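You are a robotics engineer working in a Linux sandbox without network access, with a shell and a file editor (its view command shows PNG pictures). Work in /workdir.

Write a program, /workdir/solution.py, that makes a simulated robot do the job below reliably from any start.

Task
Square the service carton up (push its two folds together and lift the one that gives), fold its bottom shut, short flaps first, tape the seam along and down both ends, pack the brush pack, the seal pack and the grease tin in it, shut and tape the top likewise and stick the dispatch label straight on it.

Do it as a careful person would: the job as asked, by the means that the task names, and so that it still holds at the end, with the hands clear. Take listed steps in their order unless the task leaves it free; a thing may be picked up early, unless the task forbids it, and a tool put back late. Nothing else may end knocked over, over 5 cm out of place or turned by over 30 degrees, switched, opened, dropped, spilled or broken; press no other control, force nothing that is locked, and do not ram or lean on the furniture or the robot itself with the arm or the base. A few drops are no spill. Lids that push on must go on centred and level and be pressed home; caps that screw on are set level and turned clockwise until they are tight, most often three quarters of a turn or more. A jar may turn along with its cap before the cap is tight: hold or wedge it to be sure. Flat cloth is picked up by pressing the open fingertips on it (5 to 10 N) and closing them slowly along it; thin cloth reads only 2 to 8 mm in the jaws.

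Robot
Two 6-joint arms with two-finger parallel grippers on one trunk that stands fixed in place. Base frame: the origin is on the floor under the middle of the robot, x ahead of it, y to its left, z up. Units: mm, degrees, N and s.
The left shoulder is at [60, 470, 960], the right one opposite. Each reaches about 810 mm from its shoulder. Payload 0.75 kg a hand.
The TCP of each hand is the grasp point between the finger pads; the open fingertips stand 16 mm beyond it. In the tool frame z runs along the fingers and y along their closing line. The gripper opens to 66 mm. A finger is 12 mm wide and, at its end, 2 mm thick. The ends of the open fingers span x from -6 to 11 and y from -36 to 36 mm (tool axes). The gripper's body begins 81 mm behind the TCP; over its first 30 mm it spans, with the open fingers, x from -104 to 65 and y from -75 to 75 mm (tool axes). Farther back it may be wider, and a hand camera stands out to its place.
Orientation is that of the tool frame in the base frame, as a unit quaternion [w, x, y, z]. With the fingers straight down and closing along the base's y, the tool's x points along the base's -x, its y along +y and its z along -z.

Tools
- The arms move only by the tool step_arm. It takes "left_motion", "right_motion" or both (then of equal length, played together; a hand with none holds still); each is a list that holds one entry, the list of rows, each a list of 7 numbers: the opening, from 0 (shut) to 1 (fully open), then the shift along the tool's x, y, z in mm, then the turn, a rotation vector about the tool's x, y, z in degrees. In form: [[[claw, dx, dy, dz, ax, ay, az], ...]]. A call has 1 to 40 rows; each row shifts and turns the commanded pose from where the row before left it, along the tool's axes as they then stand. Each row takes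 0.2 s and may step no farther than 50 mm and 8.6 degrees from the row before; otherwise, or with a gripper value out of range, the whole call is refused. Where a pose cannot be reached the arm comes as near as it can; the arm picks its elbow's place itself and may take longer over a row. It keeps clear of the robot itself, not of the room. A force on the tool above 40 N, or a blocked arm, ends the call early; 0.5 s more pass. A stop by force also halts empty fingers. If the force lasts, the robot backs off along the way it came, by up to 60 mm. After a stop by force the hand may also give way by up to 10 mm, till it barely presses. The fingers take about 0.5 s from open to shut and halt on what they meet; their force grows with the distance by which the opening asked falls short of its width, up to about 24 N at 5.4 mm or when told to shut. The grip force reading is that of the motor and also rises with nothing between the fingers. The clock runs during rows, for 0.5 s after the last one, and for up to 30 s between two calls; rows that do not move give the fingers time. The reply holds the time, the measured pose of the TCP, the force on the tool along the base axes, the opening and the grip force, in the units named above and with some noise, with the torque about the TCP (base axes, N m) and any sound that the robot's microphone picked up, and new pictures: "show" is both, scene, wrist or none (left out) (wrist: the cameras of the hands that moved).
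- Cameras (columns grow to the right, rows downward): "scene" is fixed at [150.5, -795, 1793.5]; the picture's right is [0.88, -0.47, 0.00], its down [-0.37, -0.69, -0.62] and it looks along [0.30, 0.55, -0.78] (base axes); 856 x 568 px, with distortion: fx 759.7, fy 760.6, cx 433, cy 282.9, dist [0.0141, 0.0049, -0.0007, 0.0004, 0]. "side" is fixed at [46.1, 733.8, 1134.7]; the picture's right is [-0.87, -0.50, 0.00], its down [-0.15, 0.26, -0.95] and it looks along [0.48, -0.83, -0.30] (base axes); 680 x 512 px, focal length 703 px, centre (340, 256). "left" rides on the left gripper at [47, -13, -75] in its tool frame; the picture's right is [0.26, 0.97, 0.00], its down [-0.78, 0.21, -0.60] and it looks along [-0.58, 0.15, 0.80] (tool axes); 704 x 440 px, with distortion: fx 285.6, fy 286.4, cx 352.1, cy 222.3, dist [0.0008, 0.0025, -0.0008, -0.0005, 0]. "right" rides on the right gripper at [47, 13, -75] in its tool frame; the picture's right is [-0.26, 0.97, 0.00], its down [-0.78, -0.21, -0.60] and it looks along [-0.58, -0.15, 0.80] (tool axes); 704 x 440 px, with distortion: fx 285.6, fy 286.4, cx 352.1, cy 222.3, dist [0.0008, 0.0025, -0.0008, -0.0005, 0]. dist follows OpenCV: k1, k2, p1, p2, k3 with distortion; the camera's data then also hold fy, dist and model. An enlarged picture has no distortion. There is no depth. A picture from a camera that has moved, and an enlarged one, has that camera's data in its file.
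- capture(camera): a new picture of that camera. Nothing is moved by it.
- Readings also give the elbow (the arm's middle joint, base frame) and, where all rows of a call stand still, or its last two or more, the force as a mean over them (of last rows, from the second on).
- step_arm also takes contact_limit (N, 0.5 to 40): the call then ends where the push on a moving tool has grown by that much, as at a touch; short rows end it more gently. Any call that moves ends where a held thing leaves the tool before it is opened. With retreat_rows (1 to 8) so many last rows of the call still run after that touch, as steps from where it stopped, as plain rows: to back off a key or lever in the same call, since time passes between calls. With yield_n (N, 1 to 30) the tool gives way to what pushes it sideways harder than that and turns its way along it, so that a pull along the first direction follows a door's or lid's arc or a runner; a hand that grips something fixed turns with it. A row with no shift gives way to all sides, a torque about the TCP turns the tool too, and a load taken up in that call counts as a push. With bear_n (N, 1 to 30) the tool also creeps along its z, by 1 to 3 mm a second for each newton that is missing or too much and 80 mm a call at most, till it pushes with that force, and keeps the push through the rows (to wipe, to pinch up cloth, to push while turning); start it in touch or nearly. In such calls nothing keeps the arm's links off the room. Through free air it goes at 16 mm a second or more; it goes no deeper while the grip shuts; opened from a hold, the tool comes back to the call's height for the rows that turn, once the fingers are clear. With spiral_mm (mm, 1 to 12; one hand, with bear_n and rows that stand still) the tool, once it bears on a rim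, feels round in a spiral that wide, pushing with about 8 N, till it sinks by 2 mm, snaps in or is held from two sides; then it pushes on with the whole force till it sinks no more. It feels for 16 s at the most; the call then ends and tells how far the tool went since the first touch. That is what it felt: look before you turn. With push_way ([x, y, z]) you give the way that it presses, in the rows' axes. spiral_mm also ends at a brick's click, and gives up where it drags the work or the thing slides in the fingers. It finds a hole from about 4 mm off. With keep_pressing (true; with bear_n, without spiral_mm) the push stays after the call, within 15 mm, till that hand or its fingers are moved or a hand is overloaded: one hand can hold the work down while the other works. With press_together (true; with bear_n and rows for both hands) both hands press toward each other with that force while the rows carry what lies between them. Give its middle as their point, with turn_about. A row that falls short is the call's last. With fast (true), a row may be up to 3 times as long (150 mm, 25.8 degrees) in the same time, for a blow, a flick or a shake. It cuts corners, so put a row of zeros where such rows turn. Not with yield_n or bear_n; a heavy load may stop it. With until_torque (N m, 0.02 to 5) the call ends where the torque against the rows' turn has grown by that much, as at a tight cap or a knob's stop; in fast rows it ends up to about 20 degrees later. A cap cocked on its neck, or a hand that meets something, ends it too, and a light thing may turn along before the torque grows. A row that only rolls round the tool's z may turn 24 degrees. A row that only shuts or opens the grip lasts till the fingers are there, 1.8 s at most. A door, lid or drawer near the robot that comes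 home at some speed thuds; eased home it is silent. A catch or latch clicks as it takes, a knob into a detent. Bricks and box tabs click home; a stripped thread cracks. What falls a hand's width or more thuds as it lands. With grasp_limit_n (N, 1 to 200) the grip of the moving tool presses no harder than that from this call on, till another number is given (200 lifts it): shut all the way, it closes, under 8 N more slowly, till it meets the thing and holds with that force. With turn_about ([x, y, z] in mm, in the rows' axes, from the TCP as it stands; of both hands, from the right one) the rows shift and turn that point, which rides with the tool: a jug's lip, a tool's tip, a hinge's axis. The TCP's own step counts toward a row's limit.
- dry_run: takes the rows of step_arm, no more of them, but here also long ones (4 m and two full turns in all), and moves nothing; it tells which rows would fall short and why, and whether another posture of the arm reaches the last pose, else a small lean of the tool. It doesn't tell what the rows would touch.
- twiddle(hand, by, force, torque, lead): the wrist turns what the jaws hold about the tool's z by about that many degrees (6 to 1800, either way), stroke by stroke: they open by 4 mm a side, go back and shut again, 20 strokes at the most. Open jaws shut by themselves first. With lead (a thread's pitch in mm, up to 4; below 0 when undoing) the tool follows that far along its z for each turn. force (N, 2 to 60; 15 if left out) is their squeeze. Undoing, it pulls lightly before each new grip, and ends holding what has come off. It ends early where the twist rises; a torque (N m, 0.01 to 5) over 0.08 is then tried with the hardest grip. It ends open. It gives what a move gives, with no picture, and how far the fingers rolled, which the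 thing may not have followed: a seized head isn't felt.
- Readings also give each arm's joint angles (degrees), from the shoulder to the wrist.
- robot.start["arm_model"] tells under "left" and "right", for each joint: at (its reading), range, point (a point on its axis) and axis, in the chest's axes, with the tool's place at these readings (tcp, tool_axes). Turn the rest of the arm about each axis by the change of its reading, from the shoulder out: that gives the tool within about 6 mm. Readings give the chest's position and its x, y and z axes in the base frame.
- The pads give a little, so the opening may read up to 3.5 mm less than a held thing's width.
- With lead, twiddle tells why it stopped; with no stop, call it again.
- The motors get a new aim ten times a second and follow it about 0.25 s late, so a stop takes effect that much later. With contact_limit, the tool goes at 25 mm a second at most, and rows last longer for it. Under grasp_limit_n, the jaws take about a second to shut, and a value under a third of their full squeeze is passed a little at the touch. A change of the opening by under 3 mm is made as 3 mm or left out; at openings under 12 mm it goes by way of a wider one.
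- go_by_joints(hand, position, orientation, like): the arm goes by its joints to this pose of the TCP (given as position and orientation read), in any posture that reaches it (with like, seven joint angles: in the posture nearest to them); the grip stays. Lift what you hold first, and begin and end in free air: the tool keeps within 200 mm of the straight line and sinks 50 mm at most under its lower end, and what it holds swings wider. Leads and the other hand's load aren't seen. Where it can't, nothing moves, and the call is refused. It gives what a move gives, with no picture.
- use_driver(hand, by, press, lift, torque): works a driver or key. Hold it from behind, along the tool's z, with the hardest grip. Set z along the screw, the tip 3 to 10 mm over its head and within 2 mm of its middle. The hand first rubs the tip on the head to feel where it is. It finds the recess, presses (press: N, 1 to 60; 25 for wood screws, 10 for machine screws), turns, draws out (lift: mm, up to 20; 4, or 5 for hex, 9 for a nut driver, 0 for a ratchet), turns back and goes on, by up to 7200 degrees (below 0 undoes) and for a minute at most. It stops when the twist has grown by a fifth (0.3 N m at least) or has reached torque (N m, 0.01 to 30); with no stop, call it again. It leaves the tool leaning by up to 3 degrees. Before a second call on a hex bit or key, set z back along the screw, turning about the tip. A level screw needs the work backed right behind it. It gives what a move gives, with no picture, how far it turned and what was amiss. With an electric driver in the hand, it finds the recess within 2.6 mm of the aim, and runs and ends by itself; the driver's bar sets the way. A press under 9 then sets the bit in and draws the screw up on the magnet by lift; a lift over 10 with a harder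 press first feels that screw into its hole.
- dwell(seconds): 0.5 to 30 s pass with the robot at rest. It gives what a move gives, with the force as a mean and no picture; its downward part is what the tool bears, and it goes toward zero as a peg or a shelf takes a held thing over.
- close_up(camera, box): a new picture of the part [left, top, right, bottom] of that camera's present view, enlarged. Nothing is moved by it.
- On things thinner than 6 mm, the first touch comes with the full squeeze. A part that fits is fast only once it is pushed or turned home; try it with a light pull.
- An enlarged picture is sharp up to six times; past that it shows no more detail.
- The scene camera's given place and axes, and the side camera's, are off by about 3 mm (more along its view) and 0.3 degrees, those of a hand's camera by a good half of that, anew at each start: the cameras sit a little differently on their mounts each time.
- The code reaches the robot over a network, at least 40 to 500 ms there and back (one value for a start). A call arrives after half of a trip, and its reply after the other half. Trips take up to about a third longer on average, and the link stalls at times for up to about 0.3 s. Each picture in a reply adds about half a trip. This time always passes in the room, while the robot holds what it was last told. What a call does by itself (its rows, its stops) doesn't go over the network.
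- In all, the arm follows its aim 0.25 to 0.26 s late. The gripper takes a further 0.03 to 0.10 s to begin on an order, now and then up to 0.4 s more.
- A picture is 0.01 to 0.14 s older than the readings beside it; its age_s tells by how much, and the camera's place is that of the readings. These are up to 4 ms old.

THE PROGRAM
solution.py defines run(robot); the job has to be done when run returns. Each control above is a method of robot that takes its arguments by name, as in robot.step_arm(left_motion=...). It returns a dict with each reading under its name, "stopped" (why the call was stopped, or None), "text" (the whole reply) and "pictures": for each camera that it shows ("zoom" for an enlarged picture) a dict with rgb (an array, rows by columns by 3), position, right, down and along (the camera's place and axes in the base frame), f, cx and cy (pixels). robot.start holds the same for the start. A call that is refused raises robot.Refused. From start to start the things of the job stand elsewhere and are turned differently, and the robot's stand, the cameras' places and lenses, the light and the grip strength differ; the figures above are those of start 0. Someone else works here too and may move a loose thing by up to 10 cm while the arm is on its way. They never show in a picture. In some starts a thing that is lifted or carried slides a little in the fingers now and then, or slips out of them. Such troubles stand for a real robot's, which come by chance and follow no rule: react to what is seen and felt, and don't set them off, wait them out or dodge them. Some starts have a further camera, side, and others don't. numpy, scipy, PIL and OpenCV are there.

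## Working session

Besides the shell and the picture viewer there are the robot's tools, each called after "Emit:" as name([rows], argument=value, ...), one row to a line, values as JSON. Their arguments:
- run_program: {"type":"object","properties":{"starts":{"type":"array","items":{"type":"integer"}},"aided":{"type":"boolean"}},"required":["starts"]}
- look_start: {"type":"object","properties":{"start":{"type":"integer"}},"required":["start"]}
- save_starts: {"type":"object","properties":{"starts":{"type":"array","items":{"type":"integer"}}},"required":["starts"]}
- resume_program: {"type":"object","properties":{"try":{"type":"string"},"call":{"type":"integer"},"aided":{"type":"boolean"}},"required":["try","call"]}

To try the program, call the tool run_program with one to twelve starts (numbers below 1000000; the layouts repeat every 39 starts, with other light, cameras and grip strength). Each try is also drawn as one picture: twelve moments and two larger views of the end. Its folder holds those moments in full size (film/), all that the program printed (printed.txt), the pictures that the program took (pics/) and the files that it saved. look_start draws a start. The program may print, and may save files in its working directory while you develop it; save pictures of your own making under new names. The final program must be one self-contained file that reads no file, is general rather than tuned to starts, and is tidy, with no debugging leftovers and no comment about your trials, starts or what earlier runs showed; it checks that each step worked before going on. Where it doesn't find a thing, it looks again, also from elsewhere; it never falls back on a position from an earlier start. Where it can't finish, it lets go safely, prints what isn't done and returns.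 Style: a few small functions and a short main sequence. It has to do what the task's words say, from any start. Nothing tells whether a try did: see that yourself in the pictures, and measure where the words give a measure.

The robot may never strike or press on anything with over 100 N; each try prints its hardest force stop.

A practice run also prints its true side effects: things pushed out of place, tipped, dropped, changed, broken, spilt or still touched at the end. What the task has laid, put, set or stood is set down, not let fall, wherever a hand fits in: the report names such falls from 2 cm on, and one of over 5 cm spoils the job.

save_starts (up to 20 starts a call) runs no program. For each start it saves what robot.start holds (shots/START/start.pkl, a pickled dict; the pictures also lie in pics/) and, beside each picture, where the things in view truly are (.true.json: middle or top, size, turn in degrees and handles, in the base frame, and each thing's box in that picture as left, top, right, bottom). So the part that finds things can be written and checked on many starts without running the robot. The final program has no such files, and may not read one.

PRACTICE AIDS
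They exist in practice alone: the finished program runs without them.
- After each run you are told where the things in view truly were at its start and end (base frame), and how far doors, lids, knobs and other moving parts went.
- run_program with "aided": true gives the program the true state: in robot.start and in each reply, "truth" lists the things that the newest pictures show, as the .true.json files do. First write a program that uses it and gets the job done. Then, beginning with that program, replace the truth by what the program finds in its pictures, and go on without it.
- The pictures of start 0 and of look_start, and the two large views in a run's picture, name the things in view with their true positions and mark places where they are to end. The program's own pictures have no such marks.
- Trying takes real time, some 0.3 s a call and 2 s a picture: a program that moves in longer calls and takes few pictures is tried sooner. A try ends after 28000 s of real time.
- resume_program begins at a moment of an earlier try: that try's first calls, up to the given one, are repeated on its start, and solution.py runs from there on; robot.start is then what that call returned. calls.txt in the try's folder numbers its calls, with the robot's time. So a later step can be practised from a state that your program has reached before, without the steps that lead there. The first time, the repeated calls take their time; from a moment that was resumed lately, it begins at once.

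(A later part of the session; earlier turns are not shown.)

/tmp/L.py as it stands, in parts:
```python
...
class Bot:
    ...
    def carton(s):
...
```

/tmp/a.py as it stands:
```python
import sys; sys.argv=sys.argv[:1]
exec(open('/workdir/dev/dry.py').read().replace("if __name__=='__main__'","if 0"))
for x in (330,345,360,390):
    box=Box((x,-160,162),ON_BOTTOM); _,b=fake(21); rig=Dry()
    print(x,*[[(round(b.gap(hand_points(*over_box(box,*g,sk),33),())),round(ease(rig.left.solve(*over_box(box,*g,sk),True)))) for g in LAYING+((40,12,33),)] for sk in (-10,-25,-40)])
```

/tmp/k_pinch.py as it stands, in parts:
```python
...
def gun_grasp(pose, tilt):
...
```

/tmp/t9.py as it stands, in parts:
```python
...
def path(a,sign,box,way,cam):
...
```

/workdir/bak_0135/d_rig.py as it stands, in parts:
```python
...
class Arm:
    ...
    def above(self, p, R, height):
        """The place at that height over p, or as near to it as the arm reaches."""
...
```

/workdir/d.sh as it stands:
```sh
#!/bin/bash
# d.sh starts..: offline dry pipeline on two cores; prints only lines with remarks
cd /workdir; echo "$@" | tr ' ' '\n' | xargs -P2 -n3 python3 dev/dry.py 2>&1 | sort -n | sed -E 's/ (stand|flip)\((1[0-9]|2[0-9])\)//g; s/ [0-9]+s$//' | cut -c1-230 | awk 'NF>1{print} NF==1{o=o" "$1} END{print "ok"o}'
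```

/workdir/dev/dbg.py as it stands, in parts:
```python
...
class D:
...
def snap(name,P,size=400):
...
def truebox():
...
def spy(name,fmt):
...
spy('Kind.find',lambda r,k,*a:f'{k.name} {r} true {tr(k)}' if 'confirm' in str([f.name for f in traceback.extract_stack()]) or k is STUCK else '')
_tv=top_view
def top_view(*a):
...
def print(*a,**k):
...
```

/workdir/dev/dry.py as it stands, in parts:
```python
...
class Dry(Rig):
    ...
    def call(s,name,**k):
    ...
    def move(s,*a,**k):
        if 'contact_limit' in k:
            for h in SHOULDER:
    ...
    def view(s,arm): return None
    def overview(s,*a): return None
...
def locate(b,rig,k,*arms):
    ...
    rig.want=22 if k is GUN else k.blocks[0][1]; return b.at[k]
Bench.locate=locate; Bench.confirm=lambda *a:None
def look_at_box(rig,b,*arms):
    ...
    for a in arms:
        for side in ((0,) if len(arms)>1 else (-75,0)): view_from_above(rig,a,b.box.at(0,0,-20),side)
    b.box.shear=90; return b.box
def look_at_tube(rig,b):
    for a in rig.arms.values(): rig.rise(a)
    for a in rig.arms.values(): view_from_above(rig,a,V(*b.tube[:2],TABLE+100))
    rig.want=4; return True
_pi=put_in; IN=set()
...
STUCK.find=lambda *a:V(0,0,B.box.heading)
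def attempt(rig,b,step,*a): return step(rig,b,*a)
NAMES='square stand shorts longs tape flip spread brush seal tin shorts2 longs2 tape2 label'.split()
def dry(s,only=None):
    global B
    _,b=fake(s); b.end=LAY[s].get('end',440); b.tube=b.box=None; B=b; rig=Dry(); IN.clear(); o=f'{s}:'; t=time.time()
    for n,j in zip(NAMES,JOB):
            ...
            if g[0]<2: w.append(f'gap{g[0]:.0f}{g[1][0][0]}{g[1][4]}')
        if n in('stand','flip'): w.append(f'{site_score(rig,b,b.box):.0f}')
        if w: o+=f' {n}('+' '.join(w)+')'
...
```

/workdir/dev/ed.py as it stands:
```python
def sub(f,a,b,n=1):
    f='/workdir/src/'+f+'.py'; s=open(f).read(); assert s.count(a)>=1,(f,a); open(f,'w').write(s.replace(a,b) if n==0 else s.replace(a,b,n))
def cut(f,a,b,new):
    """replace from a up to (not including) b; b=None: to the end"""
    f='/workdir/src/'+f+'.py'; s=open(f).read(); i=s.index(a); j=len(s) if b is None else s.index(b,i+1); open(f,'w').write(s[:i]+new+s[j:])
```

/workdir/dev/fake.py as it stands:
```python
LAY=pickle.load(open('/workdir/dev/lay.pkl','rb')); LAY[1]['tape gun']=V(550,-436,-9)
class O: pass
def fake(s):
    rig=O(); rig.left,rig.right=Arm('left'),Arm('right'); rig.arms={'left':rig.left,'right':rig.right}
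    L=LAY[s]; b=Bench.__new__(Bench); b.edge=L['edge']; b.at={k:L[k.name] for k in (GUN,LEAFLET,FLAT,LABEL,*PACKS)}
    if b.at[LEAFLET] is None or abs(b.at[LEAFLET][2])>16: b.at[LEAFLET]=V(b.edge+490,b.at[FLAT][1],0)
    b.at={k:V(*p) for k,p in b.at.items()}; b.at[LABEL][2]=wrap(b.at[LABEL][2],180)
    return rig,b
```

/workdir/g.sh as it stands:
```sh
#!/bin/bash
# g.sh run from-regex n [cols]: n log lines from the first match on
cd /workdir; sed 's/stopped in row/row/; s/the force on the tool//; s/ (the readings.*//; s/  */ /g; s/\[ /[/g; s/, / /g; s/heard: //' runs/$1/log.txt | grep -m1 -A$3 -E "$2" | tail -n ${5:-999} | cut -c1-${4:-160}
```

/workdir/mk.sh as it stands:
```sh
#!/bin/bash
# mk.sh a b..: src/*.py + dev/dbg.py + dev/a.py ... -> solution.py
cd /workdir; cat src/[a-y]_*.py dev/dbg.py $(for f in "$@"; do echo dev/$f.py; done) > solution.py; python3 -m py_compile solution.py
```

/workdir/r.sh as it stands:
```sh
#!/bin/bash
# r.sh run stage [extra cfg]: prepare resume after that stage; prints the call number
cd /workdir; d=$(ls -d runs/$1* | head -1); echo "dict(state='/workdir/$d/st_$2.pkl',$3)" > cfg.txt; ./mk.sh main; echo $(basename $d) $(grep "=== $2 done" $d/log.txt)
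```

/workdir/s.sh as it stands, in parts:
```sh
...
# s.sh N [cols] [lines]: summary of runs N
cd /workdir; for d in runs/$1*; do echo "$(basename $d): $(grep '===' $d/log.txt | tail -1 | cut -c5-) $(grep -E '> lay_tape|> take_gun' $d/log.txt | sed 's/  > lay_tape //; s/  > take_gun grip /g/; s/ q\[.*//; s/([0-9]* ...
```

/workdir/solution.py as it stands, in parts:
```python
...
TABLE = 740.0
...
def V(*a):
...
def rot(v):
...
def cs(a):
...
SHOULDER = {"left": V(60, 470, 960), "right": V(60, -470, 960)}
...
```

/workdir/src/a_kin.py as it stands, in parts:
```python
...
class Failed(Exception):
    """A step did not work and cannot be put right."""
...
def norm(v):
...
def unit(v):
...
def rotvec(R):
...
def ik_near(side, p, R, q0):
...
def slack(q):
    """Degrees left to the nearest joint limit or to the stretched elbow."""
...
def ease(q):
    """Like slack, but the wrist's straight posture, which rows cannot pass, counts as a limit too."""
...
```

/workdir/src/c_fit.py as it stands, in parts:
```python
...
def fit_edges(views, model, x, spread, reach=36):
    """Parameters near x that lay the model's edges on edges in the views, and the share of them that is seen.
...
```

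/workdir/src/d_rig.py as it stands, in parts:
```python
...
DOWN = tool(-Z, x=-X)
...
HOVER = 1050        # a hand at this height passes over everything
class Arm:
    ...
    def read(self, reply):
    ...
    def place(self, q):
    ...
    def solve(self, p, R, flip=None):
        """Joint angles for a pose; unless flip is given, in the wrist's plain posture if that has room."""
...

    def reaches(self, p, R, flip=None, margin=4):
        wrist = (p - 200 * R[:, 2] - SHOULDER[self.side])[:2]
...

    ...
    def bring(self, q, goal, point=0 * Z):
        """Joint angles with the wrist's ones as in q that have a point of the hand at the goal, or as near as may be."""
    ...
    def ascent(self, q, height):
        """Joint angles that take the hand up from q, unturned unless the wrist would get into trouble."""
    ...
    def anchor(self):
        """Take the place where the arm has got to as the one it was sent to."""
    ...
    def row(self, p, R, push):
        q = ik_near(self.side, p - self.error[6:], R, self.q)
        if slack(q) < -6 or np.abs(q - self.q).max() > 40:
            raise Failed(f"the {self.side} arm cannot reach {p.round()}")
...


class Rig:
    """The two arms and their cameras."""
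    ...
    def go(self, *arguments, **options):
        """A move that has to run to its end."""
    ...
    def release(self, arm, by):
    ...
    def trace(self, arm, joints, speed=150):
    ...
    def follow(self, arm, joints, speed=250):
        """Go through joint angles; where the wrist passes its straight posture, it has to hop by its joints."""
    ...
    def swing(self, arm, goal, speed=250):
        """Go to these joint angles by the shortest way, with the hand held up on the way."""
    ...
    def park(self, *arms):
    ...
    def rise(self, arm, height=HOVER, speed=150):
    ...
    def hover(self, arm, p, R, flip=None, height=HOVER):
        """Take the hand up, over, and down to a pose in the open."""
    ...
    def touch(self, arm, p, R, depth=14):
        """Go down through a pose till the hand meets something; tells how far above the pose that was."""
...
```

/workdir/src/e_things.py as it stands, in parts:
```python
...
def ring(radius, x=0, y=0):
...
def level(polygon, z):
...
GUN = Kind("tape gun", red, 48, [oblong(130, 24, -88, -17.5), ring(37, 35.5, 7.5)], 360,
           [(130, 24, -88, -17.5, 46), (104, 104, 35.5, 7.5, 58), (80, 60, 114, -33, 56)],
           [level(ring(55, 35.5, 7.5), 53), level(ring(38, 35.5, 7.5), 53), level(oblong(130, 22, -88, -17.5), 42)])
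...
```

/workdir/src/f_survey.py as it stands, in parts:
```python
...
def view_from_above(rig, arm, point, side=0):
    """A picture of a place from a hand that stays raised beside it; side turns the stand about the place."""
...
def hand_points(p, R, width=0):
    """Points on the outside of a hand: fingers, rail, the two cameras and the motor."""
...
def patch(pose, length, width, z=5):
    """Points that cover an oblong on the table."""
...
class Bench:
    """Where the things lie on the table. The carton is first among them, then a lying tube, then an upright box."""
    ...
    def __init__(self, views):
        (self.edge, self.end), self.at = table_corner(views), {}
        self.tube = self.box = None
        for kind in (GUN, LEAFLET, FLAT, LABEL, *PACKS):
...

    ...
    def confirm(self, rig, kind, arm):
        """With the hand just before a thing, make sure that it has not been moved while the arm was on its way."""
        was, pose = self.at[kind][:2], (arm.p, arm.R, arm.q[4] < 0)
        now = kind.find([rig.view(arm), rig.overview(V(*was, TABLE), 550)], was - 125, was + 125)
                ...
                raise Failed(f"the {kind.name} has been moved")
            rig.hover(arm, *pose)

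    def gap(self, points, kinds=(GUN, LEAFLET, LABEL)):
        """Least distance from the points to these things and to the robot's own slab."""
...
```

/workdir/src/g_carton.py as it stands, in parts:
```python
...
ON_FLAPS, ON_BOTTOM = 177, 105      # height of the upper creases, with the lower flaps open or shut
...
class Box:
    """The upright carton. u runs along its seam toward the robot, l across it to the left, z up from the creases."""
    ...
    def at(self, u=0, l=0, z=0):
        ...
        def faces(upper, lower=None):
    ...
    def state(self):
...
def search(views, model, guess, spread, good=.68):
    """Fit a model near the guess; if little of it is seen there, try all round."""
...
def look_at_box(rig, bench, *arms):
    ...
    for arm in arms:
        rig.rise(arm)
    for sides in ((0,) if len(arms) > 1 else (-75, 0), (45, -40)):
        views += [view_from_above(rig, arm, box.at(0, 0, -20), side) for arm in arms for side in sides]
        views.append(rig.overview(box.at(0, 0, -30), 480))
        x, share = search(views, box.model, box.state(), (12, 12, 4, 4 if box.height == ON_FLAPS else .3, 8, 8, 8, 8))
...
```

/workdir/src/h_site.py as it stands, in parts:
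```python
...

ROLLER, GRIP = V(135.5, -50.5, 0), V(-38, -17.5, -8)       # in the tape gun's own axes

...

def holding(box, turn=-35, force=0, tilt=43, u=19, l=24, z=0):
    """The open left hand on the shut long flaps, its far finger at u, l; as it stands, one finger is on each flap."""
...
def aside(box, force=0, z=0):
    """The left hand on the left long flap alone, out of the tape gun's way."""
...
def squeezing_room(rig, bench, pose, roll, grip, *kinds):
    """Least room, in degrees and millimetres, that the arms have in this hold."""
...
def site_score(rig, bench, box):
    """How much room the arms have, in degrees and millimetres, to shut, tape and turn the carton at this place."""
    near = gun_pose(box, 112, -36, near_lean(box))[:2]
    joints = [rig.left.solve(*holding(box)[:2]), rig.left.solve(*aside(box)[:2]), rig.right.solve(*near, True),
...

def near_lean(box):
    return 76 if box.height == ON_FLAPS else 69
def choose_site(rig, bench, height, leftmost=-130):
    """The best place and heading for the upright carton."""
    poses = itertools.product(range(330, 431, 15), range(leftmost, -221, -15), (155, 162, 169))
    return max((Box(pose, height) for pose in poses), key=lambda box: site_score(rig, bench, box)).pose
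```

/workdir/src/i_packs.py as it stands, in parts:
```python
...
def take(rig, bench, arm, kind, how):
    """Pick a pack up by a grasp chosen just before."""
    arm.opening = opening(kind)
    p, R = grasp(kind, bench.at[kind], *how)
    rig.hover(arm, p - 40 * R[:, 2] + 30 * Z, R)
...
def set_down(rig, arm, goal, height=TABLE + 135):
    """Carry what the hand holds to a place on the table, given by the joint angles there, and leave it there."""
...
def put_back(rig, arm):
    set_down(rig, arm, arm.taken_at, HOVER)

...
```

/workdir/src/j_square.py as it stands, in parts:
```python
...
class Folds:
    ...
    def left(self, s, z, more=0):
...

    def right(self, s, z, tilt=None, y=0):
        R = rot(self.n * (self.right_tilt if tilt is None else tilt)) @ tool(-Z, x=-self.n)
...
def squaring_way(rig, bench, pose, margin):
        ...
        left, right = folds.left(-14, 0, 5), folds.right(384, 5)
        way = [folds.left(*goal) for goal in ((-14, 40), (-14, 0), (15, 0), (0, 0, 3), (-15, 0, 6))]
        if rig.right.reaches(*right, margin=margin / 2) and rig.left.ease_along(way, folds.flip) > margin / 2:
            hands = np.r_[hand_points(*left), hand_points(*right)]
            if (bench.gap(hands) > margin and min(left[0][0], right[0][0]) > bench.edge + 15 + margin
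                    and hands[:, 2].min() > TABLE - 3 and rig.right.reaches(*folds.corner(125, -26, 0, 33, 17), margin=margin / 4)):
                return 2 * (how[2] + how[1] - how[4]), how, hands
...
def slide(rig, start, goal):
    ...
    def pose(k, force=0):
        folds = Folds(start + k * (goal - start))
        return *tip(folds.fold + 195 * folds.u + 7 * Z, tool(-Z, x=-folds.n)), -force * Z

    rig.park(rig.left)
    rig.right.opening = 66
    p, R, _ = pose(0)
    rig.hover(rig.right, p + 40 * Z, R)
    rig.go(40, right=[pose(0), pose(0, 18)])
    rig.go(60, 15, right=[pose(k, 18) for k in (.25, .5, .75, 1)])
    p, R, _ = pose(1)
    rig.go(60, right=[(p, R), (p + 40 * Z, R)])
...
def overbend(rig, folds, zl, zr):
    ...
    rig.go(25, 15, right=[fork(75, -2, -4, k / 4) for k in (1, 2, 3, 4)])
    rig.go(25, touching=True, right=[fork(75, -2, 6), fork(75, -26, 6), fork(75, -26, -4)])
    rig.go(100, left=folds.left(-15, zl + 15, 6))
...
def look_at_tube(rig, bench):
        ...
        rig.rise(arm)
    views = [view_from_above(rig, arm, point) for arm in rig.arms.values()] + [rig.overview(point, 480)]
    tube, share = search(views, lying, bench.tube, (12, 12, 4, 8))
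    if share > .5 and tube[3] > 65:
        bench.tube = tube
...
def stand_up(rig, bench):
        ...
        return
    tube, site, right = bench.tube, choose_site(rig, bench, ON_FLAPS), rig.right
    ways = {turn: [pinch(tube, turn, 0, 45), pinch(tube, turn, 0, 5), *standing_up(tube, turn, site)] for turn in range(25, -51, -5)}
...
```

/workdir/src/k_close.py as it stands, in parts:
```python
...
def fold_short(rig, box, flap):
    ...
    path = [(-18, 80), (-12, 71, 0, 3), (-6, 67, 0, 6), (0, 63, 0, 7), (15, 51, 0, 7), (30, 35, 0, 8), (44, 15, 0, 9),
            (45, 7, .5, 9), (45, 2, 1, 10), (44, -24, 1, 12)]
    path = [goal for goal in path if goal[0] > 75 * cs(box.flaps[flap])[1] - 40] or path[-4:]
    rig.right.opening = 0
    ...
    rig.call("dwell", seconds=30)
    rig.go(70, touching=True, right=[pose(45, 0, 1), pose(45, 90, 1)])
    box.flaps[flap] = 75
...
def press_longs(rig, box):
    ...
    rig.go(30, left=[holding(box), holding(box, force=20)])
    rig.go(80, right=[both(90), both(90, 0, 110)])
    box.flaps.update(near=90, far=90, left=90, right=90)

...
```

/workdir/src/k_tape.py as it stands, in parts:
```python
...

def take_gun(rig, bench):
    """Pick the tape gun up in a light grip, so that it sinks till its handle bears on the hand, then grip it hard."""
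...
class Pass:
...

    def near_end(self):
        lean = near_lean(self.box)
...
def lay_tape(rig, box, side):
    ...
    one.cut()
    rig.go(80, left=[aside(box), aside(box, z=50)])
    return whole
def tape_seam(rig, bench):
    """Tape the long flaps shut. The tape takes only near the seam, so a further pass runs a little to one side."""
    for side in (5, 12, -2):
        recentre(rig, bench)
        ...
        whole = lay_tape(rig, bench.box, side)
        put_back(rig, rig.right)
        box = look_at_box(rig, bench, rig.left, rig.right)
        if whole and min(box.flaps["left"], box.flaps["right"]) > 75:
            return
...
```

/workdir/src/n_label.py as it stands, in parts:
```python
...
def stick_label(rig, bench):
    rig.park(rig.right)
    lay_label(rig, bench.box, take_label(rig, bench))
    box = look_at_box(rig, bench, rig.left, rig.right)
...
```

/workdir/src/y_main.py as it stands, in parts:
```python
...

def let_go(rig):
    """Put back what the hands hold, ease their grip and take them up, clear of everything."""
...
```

View /tmp/m.png

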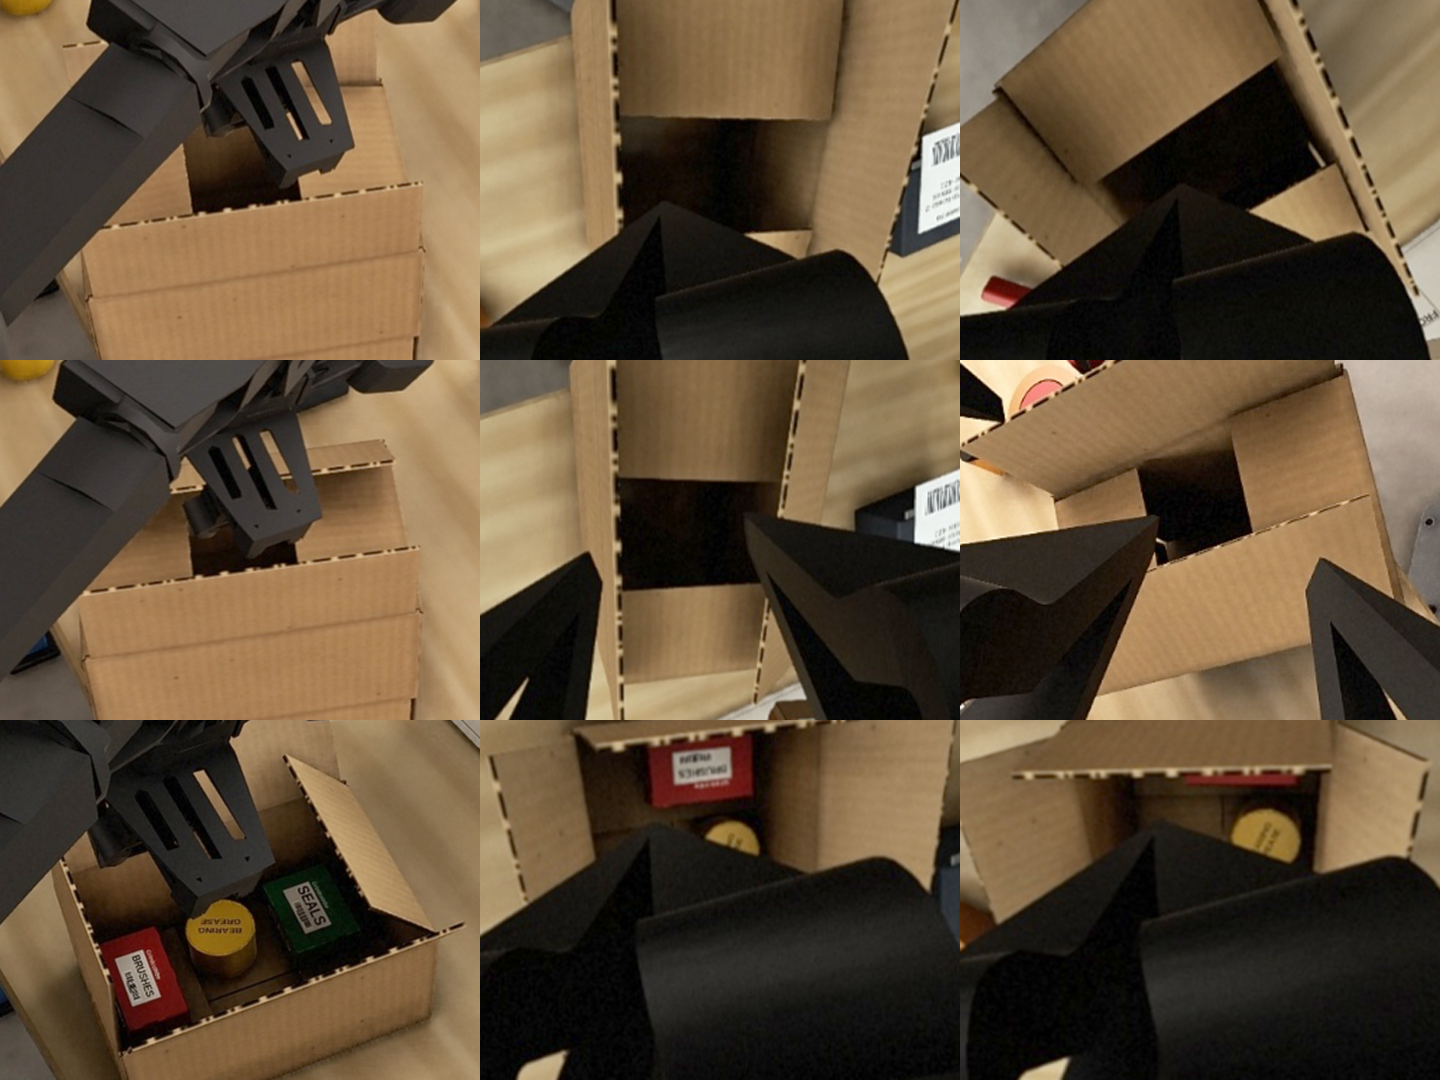

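```bash
cd /workdir && for s in 6 33 7; do grep -m1 -E '^[0-9]+\.' runs/092_start$s/log.txt | sed 's/  */ /g' | cut -c1-130; grep -m1 -B4 -A5 "passed its limit" runs/092_start$s/log.txt | sed 's/  */ /g; s/stopped in row.*readin/ /; s/ B[0-9.].*//' | grep -v '^ !' | cut -c1-140; done; grep -h "overbend:1189" runs/092_*/log.txt | sed 's/  */ /g; s/stopped in row.*readin/ /; s/ B[0-9.].*//' | cut -c15-120
```

```text
204.0 348.0 tape [ 386. -656. 11.] leafl[ 692. -354. -0.] flat [ 415. -368. 79.] dispa[442. -51. -1.] seal [ 294. -102. -11.] brus
#85 set_down:1000 L[384 270 771] e[0 0 3] F[-1 1 11] w50.9 b[390 146 755]y69t0 s[385 269 753]y180t0 
#89 slide:1136 R[ 420 -385 1047] e[ 4 -4 -3] F[-8 -2 -4] w65.9 c[426, -293, 742] y-101 t0 W2
#90 slide:1136 R[ 414 -375 804] e[-2 5 1] F[2 1 3] w65.9 
#91 slide:1136 R[ 417 -382 802] e[ 0 -2 -1] F[1 0 3] w65.9 
#92 slide:1137 R[ 417 -381 770] e[ 1 -1 7] F[-4 -1 7] w65.9 STOP   c[427, -292, 742] y-101 t0 W2
#94 let_go:1679 R[ 416 -382 787] e[-1 -1 -3] F[-1 0 -6] w65.9 c[427, -293, 742] y-101 t0 W2
 > choose_site [ 360. -205. 162.] score 12 
 > Bench.locate flat carton [ 415.2 -369.8 78.9] true [ 412.7 -366.6 -101. ] (17s)
 > squaring_plan [ 415.2 -369.8 78.9] -> [ 335.2 -329.8 84.9] (-25, 33, 30, -1, 33, False) (11s)
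252.0 400.0 tape [ 433. -605. 10.] leafl[ 737. -302. -1.] flat [ 439. -300. -90.] dispa[488. -1. -0.] seal [295. 142. 83.] brush[4
#107 overbend:1185 R[ 340 -384 891] e[ 1 -2 1] F[ 0 -2 10] w30.8 c[367, -208, 743] y-90 t1 W75
#108 overbend:1186 R[ 340 -355 896] e[0 2 6] F[-4 -4 22] w31.8 c[367, -208, 743] y-90 t1 W86
#109 overbend:1187 L[341 -67 765] e[ 2 5 -2] F[ 5 -8 -6] w0.0 c[367, -208, 742] y-90 t0 W86
#110 overbend:1188 L[ 342 -67 1051] e[2 0 1] F[ 0 2 -4] w0.0 c[367, -208, 742] y-90 t0 W86
#111 overbend:1189 R[ 347 -313 906] e[ 6 -98 52] F[0 0 1] w30.5 STOP  g c[381, -158, 742] y-101 t0 W70
#113 let_go:1679 R[ 345 -321 920] e[-2 0 -5] F[ 0 1 -5] w45.5 c[380, -157, 742] y-101 t0 W37
#114 let_go:1680 R[ 344 -323 1050] e[-1 -2 0] F[ 1 1 -4] w45.5 c[380, -157, 742] y-101 t0 W37
 > search [ 363. -218. -101. 74.] share 0.53 true [ 368.5 -215.5 79. ] c[380, -157, 742] y-101 t0 W37
=== square done call=125 t=344
300.0 448.0 tape [ 537. -540. 16.] leafl[ 745. -178. -8.] flat [ 452. -273. 82.] dispa[453. 76. 8.] seal [417. 263. -66.] brush[35
#136 overbend:1185 R[ 397 -339 893] e[ 1 -3 2] F[ 2 -2 7] w30.4 W74
#137 overbend:1186 R[ 393 -313 898] e[ 0 -2 7] F[-1 -5 17] w31.0 W85
#138 overbend:1187 L[352 -26 765] e[-2 5 -1] F[ 3 -6 -7] w0.0 W84
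#139 overbend:1188 L[ 352 -24 1052] e[0 1 2] F[ 0 -1 -5] w0.0 W85
#140 overbend:1189 R[ 385 -188 863] e[ 5 -17 8] F[5 3 1] w30.6 STOP   W135
#142 let_go:1679 R[ 383 -199 876] e[-1 1 -3] F[ 1 -2 -6] w45.4 W127
#143 let_go:1680 R[ 382 -200 1052] e[-1 -1 2] F[ 0 1 -5] w45.5 W84
 > search [ 405. -124. -93. 84.] share 0.77 true [ 405.5 -129.5 87. ] c[406, -122, 742] y-93 t0 W84
=== square done call=153 t=430
1189 R[398 -63 861] e[ 3 -3 4] F[ -6 -11 8] w30.4 c[355, -15, 746] y-115 t2 W135
1189 R[ 398 -124 861] e[ 5 -3 5] F[ -7 -11 13] w30.4 c[382, -91, 745] y-106 t4 W135
1189 R[ 392 -271 854] e[ 4 -3 0] F[ 3 -2 8] w30.4 c[408, -241, 742] y-76 t0 W135
1189 R[ 348 -121 865] e[ 2 -6 7] F[-12 -28 23] w29.3 W135
1189 R[ 360 -247 868] e[ 11 -29 8] F[ 0 -2 0] w29.5 STOP   c[316, -207, 751] y-106 t6 W135
1189 R[ 378 -204 855] e[ 1 -2 -1] F[-4 -4 5] w30.2 c[405, -180, 742] y-95 t0 W135
1189 R[ 435 -154 873] e[ 7 1 19] F[-5 -9 22] w29.2 c[423, -154, 742] y-96 t0 W135
1189 R[ 347 -313 906] e[ 6 -98 52] F[0 0 1] w30.5 STOP  g c[381, -158, 742] y-101 t0 W70
1189 R[ 405 -148 861] e[ 7 -4 4] F[ -6 -11 11] w30.2 W135
1189 R[ 322 -287 866] e[ -4 -24 8] F[-6 -7 10] w30.1 STOP   c[352, -258, 752] y-97 t5 W135
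1189 R[ 385 -188 863] e[ 5 -17 8] F[5 3 1] w30.6 STOP   W135
1189 R[ 421 -251 855] e[ 3 -2 1] F[ 3 -3 12] w30.7 W135
```

```bash
cd /workdir && cat > /tmp/e.py <<'E'
exec(open('/workdir/dev/ed.py').read())
# reach
sub('d_rig','''    def reaches(self''','''    def spare(self, p, R):
        """By how many millimetres the arm could stretch beyond this pose."""
        return 602.5 - norm(p - self.error[6:] - 200 * R[:, 2] - SHOULDER[self.side])

    def reaches(self''')
sub('d_rig','''        q = ik_near(self.side, p - self.error[6:], R, self.q)
        if slack(q) < -6 or np.abs(q - self.q).max() > 40:''','''        short = max(0, -self.spare(p, R))
        q = ik_near(self.side, p - self.error[6:] + short * unit(SHOULDER[self.side] - p + 200 * R[:, 2]), R, self.q)
        if short > 25 or slack(q) < -6 or np.abs(q - self.q).max() > 40:''')
# viewing
sub('f_survey','''    rig.rise(arm)
    rig.swing(arm, next(''','''    rig.rise(arm)
    arm.opening = 66
    rig.swing(arm, next(''')
sub('f_survey','''        was, pose = self.at[kind][:2], (arm.p, arm.R, arm.q[4] < 0)''','''        was, pose, opening = self.at[kind][:2], (arm.p, arm.R, arm.q[4] < 0), arm.opening''')
sub('f_survey','''            rig.hover(arm, *pose)''','''            arm.opening = opening
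            rig.hover(arm, *pose)''')
sub('g_carton','''        views.append(rig.overview(box.at(0, 0, -30), 480))''','''        rig.park(rig.right)
        views.append(rig.overview(box.at(0, 0, -30), 480))''')
sub('j_square','''    views = [view_from_above(rig, arm, point) for arm in rig.arms.values()] + [rig.overview(point, 480)]
    tube, share = search(views, lying, bench.tube, (12, 12, 4, 8))''','''    views = [view_from_above(rig, arm, point) for arm in rig.arms.values()]
    rig.park(rig.right)
    tube, share = search(views + [rig.overview(point, 480)], lying, bench.tube, (12, 12, 4, 8))''')
# gun seat
cut('h_site','ROLLER, GRIP','def holding','''ROLLER, GRIP = V(141.5, -50.5, 0), V(-36, -17.5, -8)       # in the tape gun's own axes
HOLD = rot(Y * -37) @ DOWN                                  # the hand's axes in those of the gun


def gun_axes(box, lean):
    return rot(box.l * -lean) @ np.stack([-Z, -box.u, -box.l], 1)


def gun_pose(box, s, z, lean, hold=HOLD, grip=GRIP):
    """Hand pose that has the gun's roller over the seam at s, z, with the handle leant toward the robot."""
    G = gun_axes(box, lean)
    return box.at(s, 0, z) + G @ (grip - ROLLER), G @ hold


''')
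cut('h_site','    near = gun_pose','def near_lean','''    near, far = gun_pose(box, 112, -36, near_lean(box)), gun_pose(box, -136, 26, 0)
    joints = [rig.left.solve(*holding(box)[:2]), rig.left.solve(*aside(box)[:2]), rig.right.solve(*near, True),
              rig.right.solve(*gun_pose(box, 100, 13, -3), False)]
    gun = box.at(-140, 0, -40) + (GUN.faces.reshape(-1, 3) - 29 * Z - ROLLER) @ gun_axes(box, 0).T
    return min(*map(ease, joints), rig.right.spare(*far) + 3, rig.left.spare(*holding(box)[:2]),
               bench.gap(np.r_[patch(box.pose, 220, 150), gun]) - 8, bench.gap(hand_points(*near)) + 10,
               max(squeezing_room(rig, bench, box.pose, box.roll, box.grip + off * X) for off in (-50, 0, 50)),
               box.pose[0] - bench.edge - 80)


''')
sub('h_site','range(330, 431, 15)','range(330, 421, 10)')
# tape
cut('k_tape','def take_gun','    def near_end','''def gun_grasp(arm, pose):
    """Joint angles that take the lying tape gun by its handle, from behind."""
    G = rot(Z * pose[2])
    ways = [arm.solve(V(*pose[:2], TABLE + 29) + G @ (GRIP - 2 * X), G @ rot(Y * -tilt) @ DOWN) for tilt in (35, 31, 27, 23)]
    return max(ways, key=lambda q: min(ease(q), 3))


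def take_gun(rig, bench):
    """Pick the tape gun up in a light grip, so that it sinks till its handle bears on the hand, then grip it hard."""
    right, pose = rig.right, bench.locate(rig, GUN, rig.right)
    way = right.ascent(gun_grasp(right, pose), TABLE + 100)[::-1]
    right.opening = 50
    rig.hover(right, *right.place(way[0]), way[0][4] < 0)
    bench.confirm(rig, GUN, right)
    rig.trace(right, way, 50)
    rig.grip(right, 0, 13)
    if abs(right.width - 22) > 4:
        raise Failed("the tape gun is not in the hand")
    if bench.gun_home is None:
        bench.gun_home = pose
    right.taken_at = gun_grasp(right, bench.gun_home)
    rig.trace(right, way[::-1], 60)
    rig.grip(right, 0)
    rig.rise(right)


GUN_EDGES = np.concatenate([level(ring(55, 35.5, 7.5), 24), level(ring(55, 35.5, 7.5), -24), level(ring(38, 35.5, 7.5), 24),
                            [[V(85.3, 30.7, z), V(130.6, -55.6, z)] for z in (24, -24)],
                            level(ring(12, *ROLLER[:2]), 25), [[ROLLER + V(12, 0, z) for z in (24, -24)]]])


class Pass:
    """One pass of the tape gun over the carton. The tape is heard to rip off the roll as it is laid, and to snap."""

    def __init__(self, rig, box, side):
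        self.rig, self.box, self.side, self.hold, self.grip = rig, box, side, HOLD, GRIP

    def pose(self, s, z, lean, force=0, l=0):
        """Pressing on the carton makes the roller drift to the right, which is allowed for."""
        p, R = gun_pose(self.box, s, z, lean, self.hold, self.grip)
        return p + (l + self.side + force / 3) * self.box.l, R, -force * Z

    def roll(self, speed, *goals, touching=True):
        """Take the gun through these poses; tells whether tape was laid on the way."""
        before = len(self.rig.heard)
        self.rig.go(speed, 25, touching, right=[self.pose(*goal) for goal in goals])
        return "rip" in self.rig.heard[before:]

    def turn(self, s, z, lean, flip):
        """Turn the gun about its roller, which stays where it is, into the other posture of the wrist."""
        arm, roller = self.rig.right, self.hold.T @ (ROLLER - self.grip)
        p, R, _ = self.pose(s, z, lean)
        joints = np.linspace(arm.q, arm.solve(p, R, flip), 41)[1:]
        self.rig.follow(arm, [arm.bring(q, p + R @ roller, roller) for q in joints], 200)

    def sight(self):
        """Measure where the carton stands and how the gun sits in the jaws, from the left hand and from above."""
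        def seat(x):
            return rot(x[3:]) @ self.hold, self.grip - x[:3]

        def model(x):
            hold, grip = seat(x)
            return arm.p + (GUN_EDGES - grip) @ hold @ arm.R.T, np.zeros((0, 4, 3))

        arm, box = self.rig.right, self.box
        views = [self.rig.view(self.rig.left), self.rig.overview(box.at(-60, 0, 50), 420)]
        x, share = fit_edges(views, box.model, box.state(), (5, 5, 1.5, .3, .1, .1, .1, .1))
        if share > .5:
            self.box = Box(x[:3], box.height, box.shear, x[4:])
        fits = [fit_edges(views, model, (slid, 0, 0, 0, 0, 0), (6, 3, 3, 1.5, 3, 2.5)) for slid in (0, -14, 14)]
        x, share = max(fits, key=lambda fit: fit[1])
        if share > .45:
            self.hold, self.grip = seat(x)

    def far_end(self):
        """Dab the tape on. A steady push would only twist the gun in the jaws, which even the dab does a little."""
        right = self.rig.right
        self.rig.swing(right, right.solve(*self.pose(-95, 50, 0, 0, -170)[:2], False), 120)
        self.roll(100, (-95, 45, 0, 0, -25), touching=False)
        self.sight()
        self.roll(80, (-100, 40, 0), (-136, 26, 0), (-143, 0, -2), touching=False)
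        for depth in (36, 43, 50, 57):
            self.roll(40, (-145, -19, -2), touching=False)
            laid = self.roll(140, (depth - 123, -19, -2)) | self.roll(60, (-130, -17, -2))
            if laid:
                break
        self.roll(50, (-131, 34, -1), (-104, 42, -3), touching=False)
        return laid

    def along(self):
        """Roll along the seam; halfway, the left hand makes way."""
        self.sight()
        rig, box = self.rig, self.box
        self.roll(30, (-101, 19, -3), touching=False)
        laid = [self.roll(30, (-100, 13, -3), (-97, 13, -3, 18), (-32, 13, -3, 18))]
        rig.go(80, left=[holding(box), holding(box, z=30), aside(box, z=30), aside(box, z=12)])
        rig.go(40, left=aside(box, z=4))
        rig.go(40, left=aside(box, 18))
        laid += [self.roll(35, (32, 13, -3, 17)), self.roll(35, (97, 13, -3, 13))]
        self.roll(40, (106, 44, 0))
        return all(laid)

''')
sub('k_tape','''    rig.go(80, left=[aside(box), aside(box, z=50)])''','''    rig.go(80, left=[aside(one.box), aside(one.box, z=50)])''')
sub('k_tape','for side in (5, 12, -2):','for side in (0, 6, -6):')
sub('k_tape','''        put_back(rig, rig.right)
''','''        put_back(rig, rig.right)
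        bench.at[GUN], bench.gun_home = bench.gun_home, None
''')
sub('k_tape','box.flaps["right"]) > 75','box.flaps["right"]) > 64')
sub('f_survey','self.tube = self.box = None','self.tube = self.box = self.gun_home = None')
sub('h_site','tilt=43, u=19, l=24','tilt=43, u=19, l=29')
sub('i_packs','set_down(rig, arm, arm.taken_at, HOVER)','set_down(rig, arm, arm.taken_at, HOVER + 110)')
sub('k_close','''    rig.go(80, right=[both(90), both(90, 0, 110)])
''','''    rig.go(80, right=[both(90), both(90, 0, 30)])
    rig.rise(rig.right)
''')
sub('k_close','(45, 2, 1, 10), (44, -24, 1, 12)]','(44, 2, 1, 9), (41, -12, 1, 8), (34, -25, 1, 7)]')
sub('k_close','or path[-4:]','or path[-5:]')
sub('k_close','[pose(45, 0, 1), pose(45, 90, 1)]','[pose(42, 0, 1), pose(42, 90, 1)]')
cut('y_main','def let_go','def attempt','''def back_off(rig, arm):
    if arm.taken_at is not None and arm.width > 15:
        put_back(rig, arm)
    else:
        rig.release(arm, 15)
        rig.move(40, **{arm.side: (arm.p - 12 * arm.R[:, 2] + 8 * Z, arm.R)})


def let_go(rig):
    """Put back what the hands hold, ease their grip and take them up, clear of everything."""
    for arm, step in itertools.product((rig.right, rig.left), (back_off, Rig.rise)):
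        arm.push = 0 * Z
        arm.anchor()
        try:
            step(rig, arm)
        except Failed as trouble:
            print(f"{trouble} while letting go")


''')
# squaring
sub('j_square','''    rig.hover(rig.right, p + 40 * Z, R)
    rig.go(40, right=[pose(0), pose(0, 18)])
    rig.go(60, 15, right=[pose(k, 18) for k in (.25, .5, .75, 1)])''','''    rig.hover(rig.right, p + 40 * Z, R)
    top += rig.touch(rig.right, p, R)
    rig.go(40, touching=True, right=pose(0, 14))
    rig.go(60, 15, right=[pose(k, 14) for k in (.25, .5, .75, 1)])''')
sub('j_square','folds.u + 7 * Z,','folds.u + top * Z,')
sub('j_square','''    rig.right.opening = 66
    p, R, _ = pose(0)''','''    rig.right.opening, top = 66, 7
    p, R, _ = pose(0)''')
cut('j_square','    rig.go(25, touching=True, right=[fork(75, -2, 6)','def look_at_tube','''    rig.go(25, touching=True, left=[folds.stop(zl, k) for k in (.4, .8, 1, 1)],
           right=[fork(75, -2, 6), fork(75, -26, 6), fork(75, -26, -3), fork(84, -26, -4)])
    p, R = folds.stop(zl, 1)
    rig.go(100, left=(p - 15 * folds.u + 10 * Z, R))
    rig.rise(rig.left)
    rig.go(45, touching=True, right=[fork(a, -26, -5) for a in (94, 105)])
    rig.move(25, touching=True, contact_limit=16, right=[fork(a, -26, -4) for a in (115, 124)])
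    rig.call("dwell", seconds=30)
    rig.go(45, touching=True, right=[fork(a, -26, -2) for a in (112, 100, 88)] + [fork(88, -26, 45)])


''')
sub('j_square','''    def right(self, s, z''','''    def stop(self, z, k):
        """The left hand as it leans away from the rising wall and still keeps the carton from sliding."""
        return self.left(0, z + 11 * k, 6 + k * (43 - self.tilt))

    def right(self, s, z''')
sub('j_square','''        way = [folds.left(*goal) for goal in ((-14, 40), (-14, 0), (15, 0), (0, 0, 3), (-15, 0, 6))]''','''        way = [folds.left(*goal) for goal in ((-14, 40), (-14, 0), (15, 0), (0, 0, 6))] + [folds.stop(0, 1)]''')
sub('j_square','''            hands = np.r_[hand_points(*left), hand_points(*right)]''','''            wall = np.linspace(-125 * folds.n, 125 * folds.n, 11) + folds.fold - 25 * folds.u + 75 * Z
            hands = np.r_[hand_points(*left), hand_points(*right), hand_points(*way[-1]), wall]''')
sub('j_square','folds.corner(125, -26, 0, 33, 17)','folds.corner(120, -26, 0, 33, 17)')
sub('j_square','site, right = bench.tube, choose_site(rig, bench, ON_FLAPS), rig.right','site, right = bench.tube, choose_site(rig, bench, ON_FLAPS) - 8 * X, rig.right')
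E
python3 /tmp/e.py; python3 - <<'E'
s=open('/workdir/dev/dry.py').read()
s=s.replace("Bench.locate=locate;","Pass.sight=lambda s:None; Bench.locate=locate;").replace("b.tube=b.box=None","b.tube=b.box=b.gun_home=None").replace("    b.box.shear=90;","    rig.park(rig.right); b.box.shear=90;").replace("    rig.want=4;","    rig.park(rig.right); rig.want=4;")
s=s.replace("if 'contact_limit' in k:","if k.get('contact_limit',99)<12:")
s=s.replace("w.append(f'{site_score(rig,b,b.box):.0f}')","w.append(f'{site_score(rig,b,b.box):.0f}')")
open('/workdir/dev/dry.py','w').write(s)
E
time ./d.sh 0 2 5 6 7 8 9 10 12 14 19 33 34 37
```

```text
6: tape(slack-3rturnJ3) flip(gap-1lcarry -1) label(gap1llay_label)
10: flip(9)
19: flip(gap1lcarry 2) seal(j5=3rput_in) tape2(slack-5rturnJ3)
33: flip(6)
37: flip(8) seal(j5=3rput_in)
ok 0: 2: 5: 7: 8: 9: 12: 14: 34:
real	2m48.936s
user	5m9.218s
sys	0m0.442s
```

```bash
cd /workdir && python3 - <<'E'
s=open('/workdir/dev/dbg.py').read()
s=s.replace("_tv=top_view","""Bench.gun_home=None
def _sight(r,s):
    A=s.rig.right; G=A.R@s.hold.T; P=A.p+G@(ROLLER-s.grip)-s.box.at(); t=D.truth.get('red tape gun'); o=''
    if t and 'handles' in t:
        B=Box(truebox(),s.box.height); c=V(*t['centre']); h=V(*t['handles'][0]); g=np.degrees(np.arctan2((h-c)@B.u,(h-c)[2]))-11.2; c_,s_=cs(g); c-=B.at()
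        o=f"true{V(c@B.u-141.5*s_+50.5*c_,c@B.l+141.5/88*((c+B.at()-h)@B.l),c[2]-141.5*c_-50.5*s_).round().astype(int)} t{t['tilt']:.0f} g{g:.0f} dbox{s.box.pose-B.pose}"
    return f"roller{V(P@s.box.u,P@s.box.l,P[2]).round().astype(int)} {o} turn{rotvec(s.hold@HOLD.T)} slid{GRIP-s.grip} shares {V(*D.shares[-4:])*100}"
spy('Pass.sight',_sight)
_fe=fit_edges; D.shares=[]
def fit_edges(*a,**k):
    r=_fe(*a,**k); D.shares.append(r[1]); return r
_tv=top_view""")
open('/workdir/dev/dbg.py','w').write(s)
E
./r.sh 092_start9 longs "stop='tape'"
```

```text
092_start9 === longs done call=307 t=916
```

Emit:
resume_program(try="092_start9", call=307, aided=true)

```text
start 9: the program ran to its end; ended at 1158 s after 87 calls; force stops 0; side effects: none; picture: runs/094_start9/film.png
truly, at the start (base frame, mm): service carton middle [437.0, -236.0, 742.0], turned -63.0 degrees; brush pack middle [292.0, -99.0, 755.0], turned -89.0 degrees; service carton inside top [398.0, -257.0, 818.0], turned -63.0 degrees; seal pack middle [436.0, 50.0, 753.0], turned -124.0 degrees; grease tin middle [416.0, 160.0, 757.0], turned 142.0 degrees; dispatch label middle [545.0, -25.0, 815.0], turned -91.0 degrees; service carton left bottom flap middle [346.0, -244.0, 748.0], turned to 0.0 degrees (shut 90.0, open 0.0); service carton front bottom flap middle [358.0, -277.0, 742.0], turned to 0.0 degrees (shut 90.0, open 0.0); service carton left wall middle [421.0, -205.0, 748.0], turned to 2.0 degrees (shut 90.0, open 0.0); service carton back bottom flap middle [428.0, -410.0, 751.0], turned to 0.0 degrees (shut 90.0, open 0.0); service carton back wall middle [506.0, -369.0, 751.0], turned to 178.0 degrees (shut 90.0, open 0.0); service carton right bottom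 flap middle [447.0, -440.0, 744.0], turned to -0.0 degrees (shut 90.0, open 0.0); service carton left top flap middle [496.0, -166.0, 748.0], turned to 0.0 degrees (shut 90.0, open 0.0); service carton front top flap middle [516.0, -195.0, 742.0], turned to 0.0 degrees (shut 90.0, open 0.0); label feeder middle [571.0, -25.0, 777.0], turned -91.0 degrees; service carton right wall middle [523.0, -401.0, 744.0], turned to 2.0 degrees (shut 90.0, open 0.0)
truly, at the end (base frame, mm): service carton middle [385.0, -77.0, 866.0], turned 171.0 degrees; brush pack middle [374.0, 274.0, 755.0], turned 0.0 degrees; service carton inside top [373.0, -153.0, 911.0], turned 171.0 degrees; seal pack middle [436.0, 50.0, 753.0], turned -124.0 degrees; grease tin middle [416.0, 160.0, 757.0], turned 142.0 degrees; dispatch label middle [545.0, -25.0, 815.0], turned -91.0 degrees; service carton front bottom flap middle [379.0, -115.0, 917.0], turned to 90.3 degrees (shut 90.0, open 0.0); service carton right bottom flap middle [300.0, -142.0, 913.0], turned to 90.0 degrees (shut 90.0, open 0.0); service carton back bottom flap middle [366.0, -191.0, 917.0], turned to 90.3 degrees (shut 90.0, open 0.0); service carton left bottom flap middle [445.0, -164.0, 913.0], turned to 90.0 degrees (shut 90.0, open 0.0); service carton right wall middle [262.0, -136.0, 866.0], turned to 89.4 degrees (shut 90.0, open 0.0); service carton back wall middle [360.0, -229.0, 866.0], turned to 90.6 degrees (shut 90.0, open 0.0); service carton left wall middle [483.0, -170.0, 866.0], turned to 89.4 degrees (shut 90.0, open 0.0); service carton front top flap middle [385.0, -78.0, 778.0], turned to 1.6 degrees (shut 90.0, open 0.0); service carton right top flap middle [262.0, -136.0, 782.0], turned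 to -0.0 degrees (shut 90.0, open 0.0); service carton back top flap middle [360.0, -229.0, 778.0], turned to -0.1 degrees (shut 90.0, open 0.0)
truly, parts that move: service carton left bottom flap turns from 90 (shut) to 0 (open) degrees: 0 at the start, 0 to 90.6 on the way, 90 at the end; service carton front bottom flap turns from 90 (shut) to 0 (open) degrees: 0 at the start, 0 to 90.4 on the way, 90.3 at the end; service carton left wall turns from 90 (shut) to 0 (open) degrees: 2 at the start, 2 to 89.4 on the way, 89.4 at the end; service carton back bottom flap turns from 90 (shut) to 0 (open) degrees: 0 at the start, 0 to 90.4 on the way, 90.3 at the end; service carton back wall turns from 90 (shut) to 0 (open) degrees: 178 at the start, 90.6 to 178 on the way, 90.6 at the end; service carton right bottom flap turns from 90 (shut) to 0 (open) degrees: -0 at the start, -0 to 90.7 on the way, 90 at the end; service carton left top flap turns from 90 (shut) to 0 (open) degrees: 0 at the start, 0 to 0.2 on the way, 0.2 at the end; service carton front top flap turns from 90 (shut) to 0 (open) degrees: 0 at the start, 0 to 3.2 on the way, 1.6 at the end
```

```bash
cd /workdir && ./g.sh 094_start9 "> take_gun" 45 200 | sed 's/ c\[.*//'
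```

```text
 > take_gun grip 32.5 q[-36. 26. 132. 119. 19. -145.] (79s)
#341 far_end:1476 R[469 -335 1145] e[0 -2 0] F[-9 0 -9] w21.8 gun0 roller[-96 -173 52] t89 
#342 far_end:1477 R[493 -190 1136] e[1 0 -3] F[-11 -4 -9] w21.8 gun-0 roller[-94 -27 44] t89 
 > Pass.sight roller[-99 -29 44] true[-95 -25 44] t89 g0 dbox[-1.1 0.3 1.4] turn[0.4 -0.3 0.1] slid[-1.8 1.3 0. ] shares [91.7 79.6 78.7 79.1] 
#346 far_end:1479 R[549 -170 1094] e[1 0 3] F[-11 -4 -7] w21.8 gun-2 roller[-140 3 3] t89
#347 far_end:1481 R[550 -170 1071] e[0 0 -2] F[3 1 -1] w21.8 gun-2 roller[-140 3 -20] t89 
#348 far_end:1482 R[501 -168 1064] e[9 -6 -8] F[18 2 -1] w23.7 gun8 roller[-125 0 -32] t89 rip 
#349 far_end:1482 R[533 -169 1072] e[-1 -1 -3] F[-12 -3 -7] w22.1 gun-1 roller[-127 6 -23] t90 
#350 far_end:1485 R[514 -162 1123] e[2 3 -9] F[15 4 0] w22.1 gun-3 roller[-103 10 30] t90 
 > Pass.sight roller[-105 6 29] true[-103 10 30] t90 g-3 dbox[-2.4 -0.1 1.6] turn[1.8 -1. 0.3] slid[2.3 2.8 -1.8] shares [93.2 84.4 84.2 85.3] 
#354 along:1492 R[506 -167 1115] e[0 -1 1] F[14 4 0] w22.1 gun-1 roller[-99 0 21] t90 
#355 along:1493 R[436 -153 1109] e[-3 -3 1] F[9 3 12] w21.8 gun-2 roller[-26 1 14] t89 rip rip rip 
#356 along:1494 L[360 -83 949] e[0 1 1] F[0 -2 3] w65.9
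#357 along:1495 L[358 -85 940] e[-2 -1 -1] F[-2 2 2] w65.9 
#358 along:1496 L[359 -85 935] e[-1 0 -1] F[2 -5 20] w65.9 
#359 along:1497 R[372 -145 1109] e[-3 -4 1] F[9 3 12] w21.8 gun-2 roller[38 -2 14] t89 rip rip 
#360 along:1497 R[306 -136 1110] e[-5 -3 2] F[7 4 10] w21.8 gun-1 roller[103 -4 15] t89 rip rip 
#361 along:1498 R[286 -135 1143] e[-6 -1 2] F[2 1 -9] w21.8 gun3 roller[110 -7 44] t90
#362 turn:1452 R[202 -187 1128] e[-1 1 2] F[3 5 1] w21.8 gun28 roller[106 -10 35] t113 
#364 turn:1452 R[111 -111 1061] e[1 -4 -1] F[4 -7 -6] w21.8 gun68 roller[106 -13 44] t92 
#365 near_end:1504 R[63 -99 990] e[2 1 1] F[0 1 -1] w21.8 gun78 roller[141 -6 1] t92 
#366 near_end:1505 R[68 -101 980] e[1 0 0] F[-2 1 0] w21.8 gun77 roller[137 -9 -11] t92 
#367 near_end:1506 R[83 -102 979] e[-8 3 -1] F[-13 8 -9] w22.1 gun76 roller[127 -5 -15] t93 rip
#368 near_end:1506 R[84 -101 960] e[-9 4 2] F[-11 3 1] w21.8 gun75 roller[127 0 -36] t94 rip 
#369 cut:1510 R[155 -114 1032] e[-8 1 -3] F[-7 3 -9] w21.8 gun41 roller[129 -9 -43] t92 rip snap
#370 cut:1511 R[110 -109 1122] e[-3 -1 -3] F[1 2 -9] w21.8 gun46 roller[162 -13 55] t91 
#371 turn:1452 R[153 -203 1132] e[2 2 2] F[0 8 -1] w21.8 gun33 roller[143 -12 43] t120 
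#373 turn:1452 R[252 -127 1155] e[3 1 -1] F[-4 -6 -9] w21.8 gun1 roller[156 -11 59] t88 
#374 cut:1513 R[297 -136 1187] e[0 -1 0] F[-7 -4 -10] w21.8 gun1 roller[110 -9 90] t89 
#375 lay_tape:1521 L[364 -83 979] e[3 1 -8] F[1 -1 -5] w65.9
 > lay_tape True |r|rrr|rr|rr|r|r|rsnap (145s)
#378 set_down:1025 R[414 -664 1144] e[1 -3 -16] F[8 -6 -1] w21.8 gun114 roller[-295 -423 262] t45 
#379 set_down:1026 R[419 -655 797] e[6 5 6] F[-6 2 0] w21.8 gun78 roller[-287 -433 -192] t2 
#380 set_down:1027 R[413 -665 763] e[0 -4 2] F[-4 4 2] w21.8 gun78 roller[-285 -447 -225] t1 
 > search [370. -151. 172. 90. 92. 79. 86. 77.] share 0.75 true [372.5 -153. 171. ]
=== tape done call=394 t=1158
```

```bash
cd /workdir
echo "dict()" > cfg.txt; ./mk.sh main
```

```text
(no output)
```

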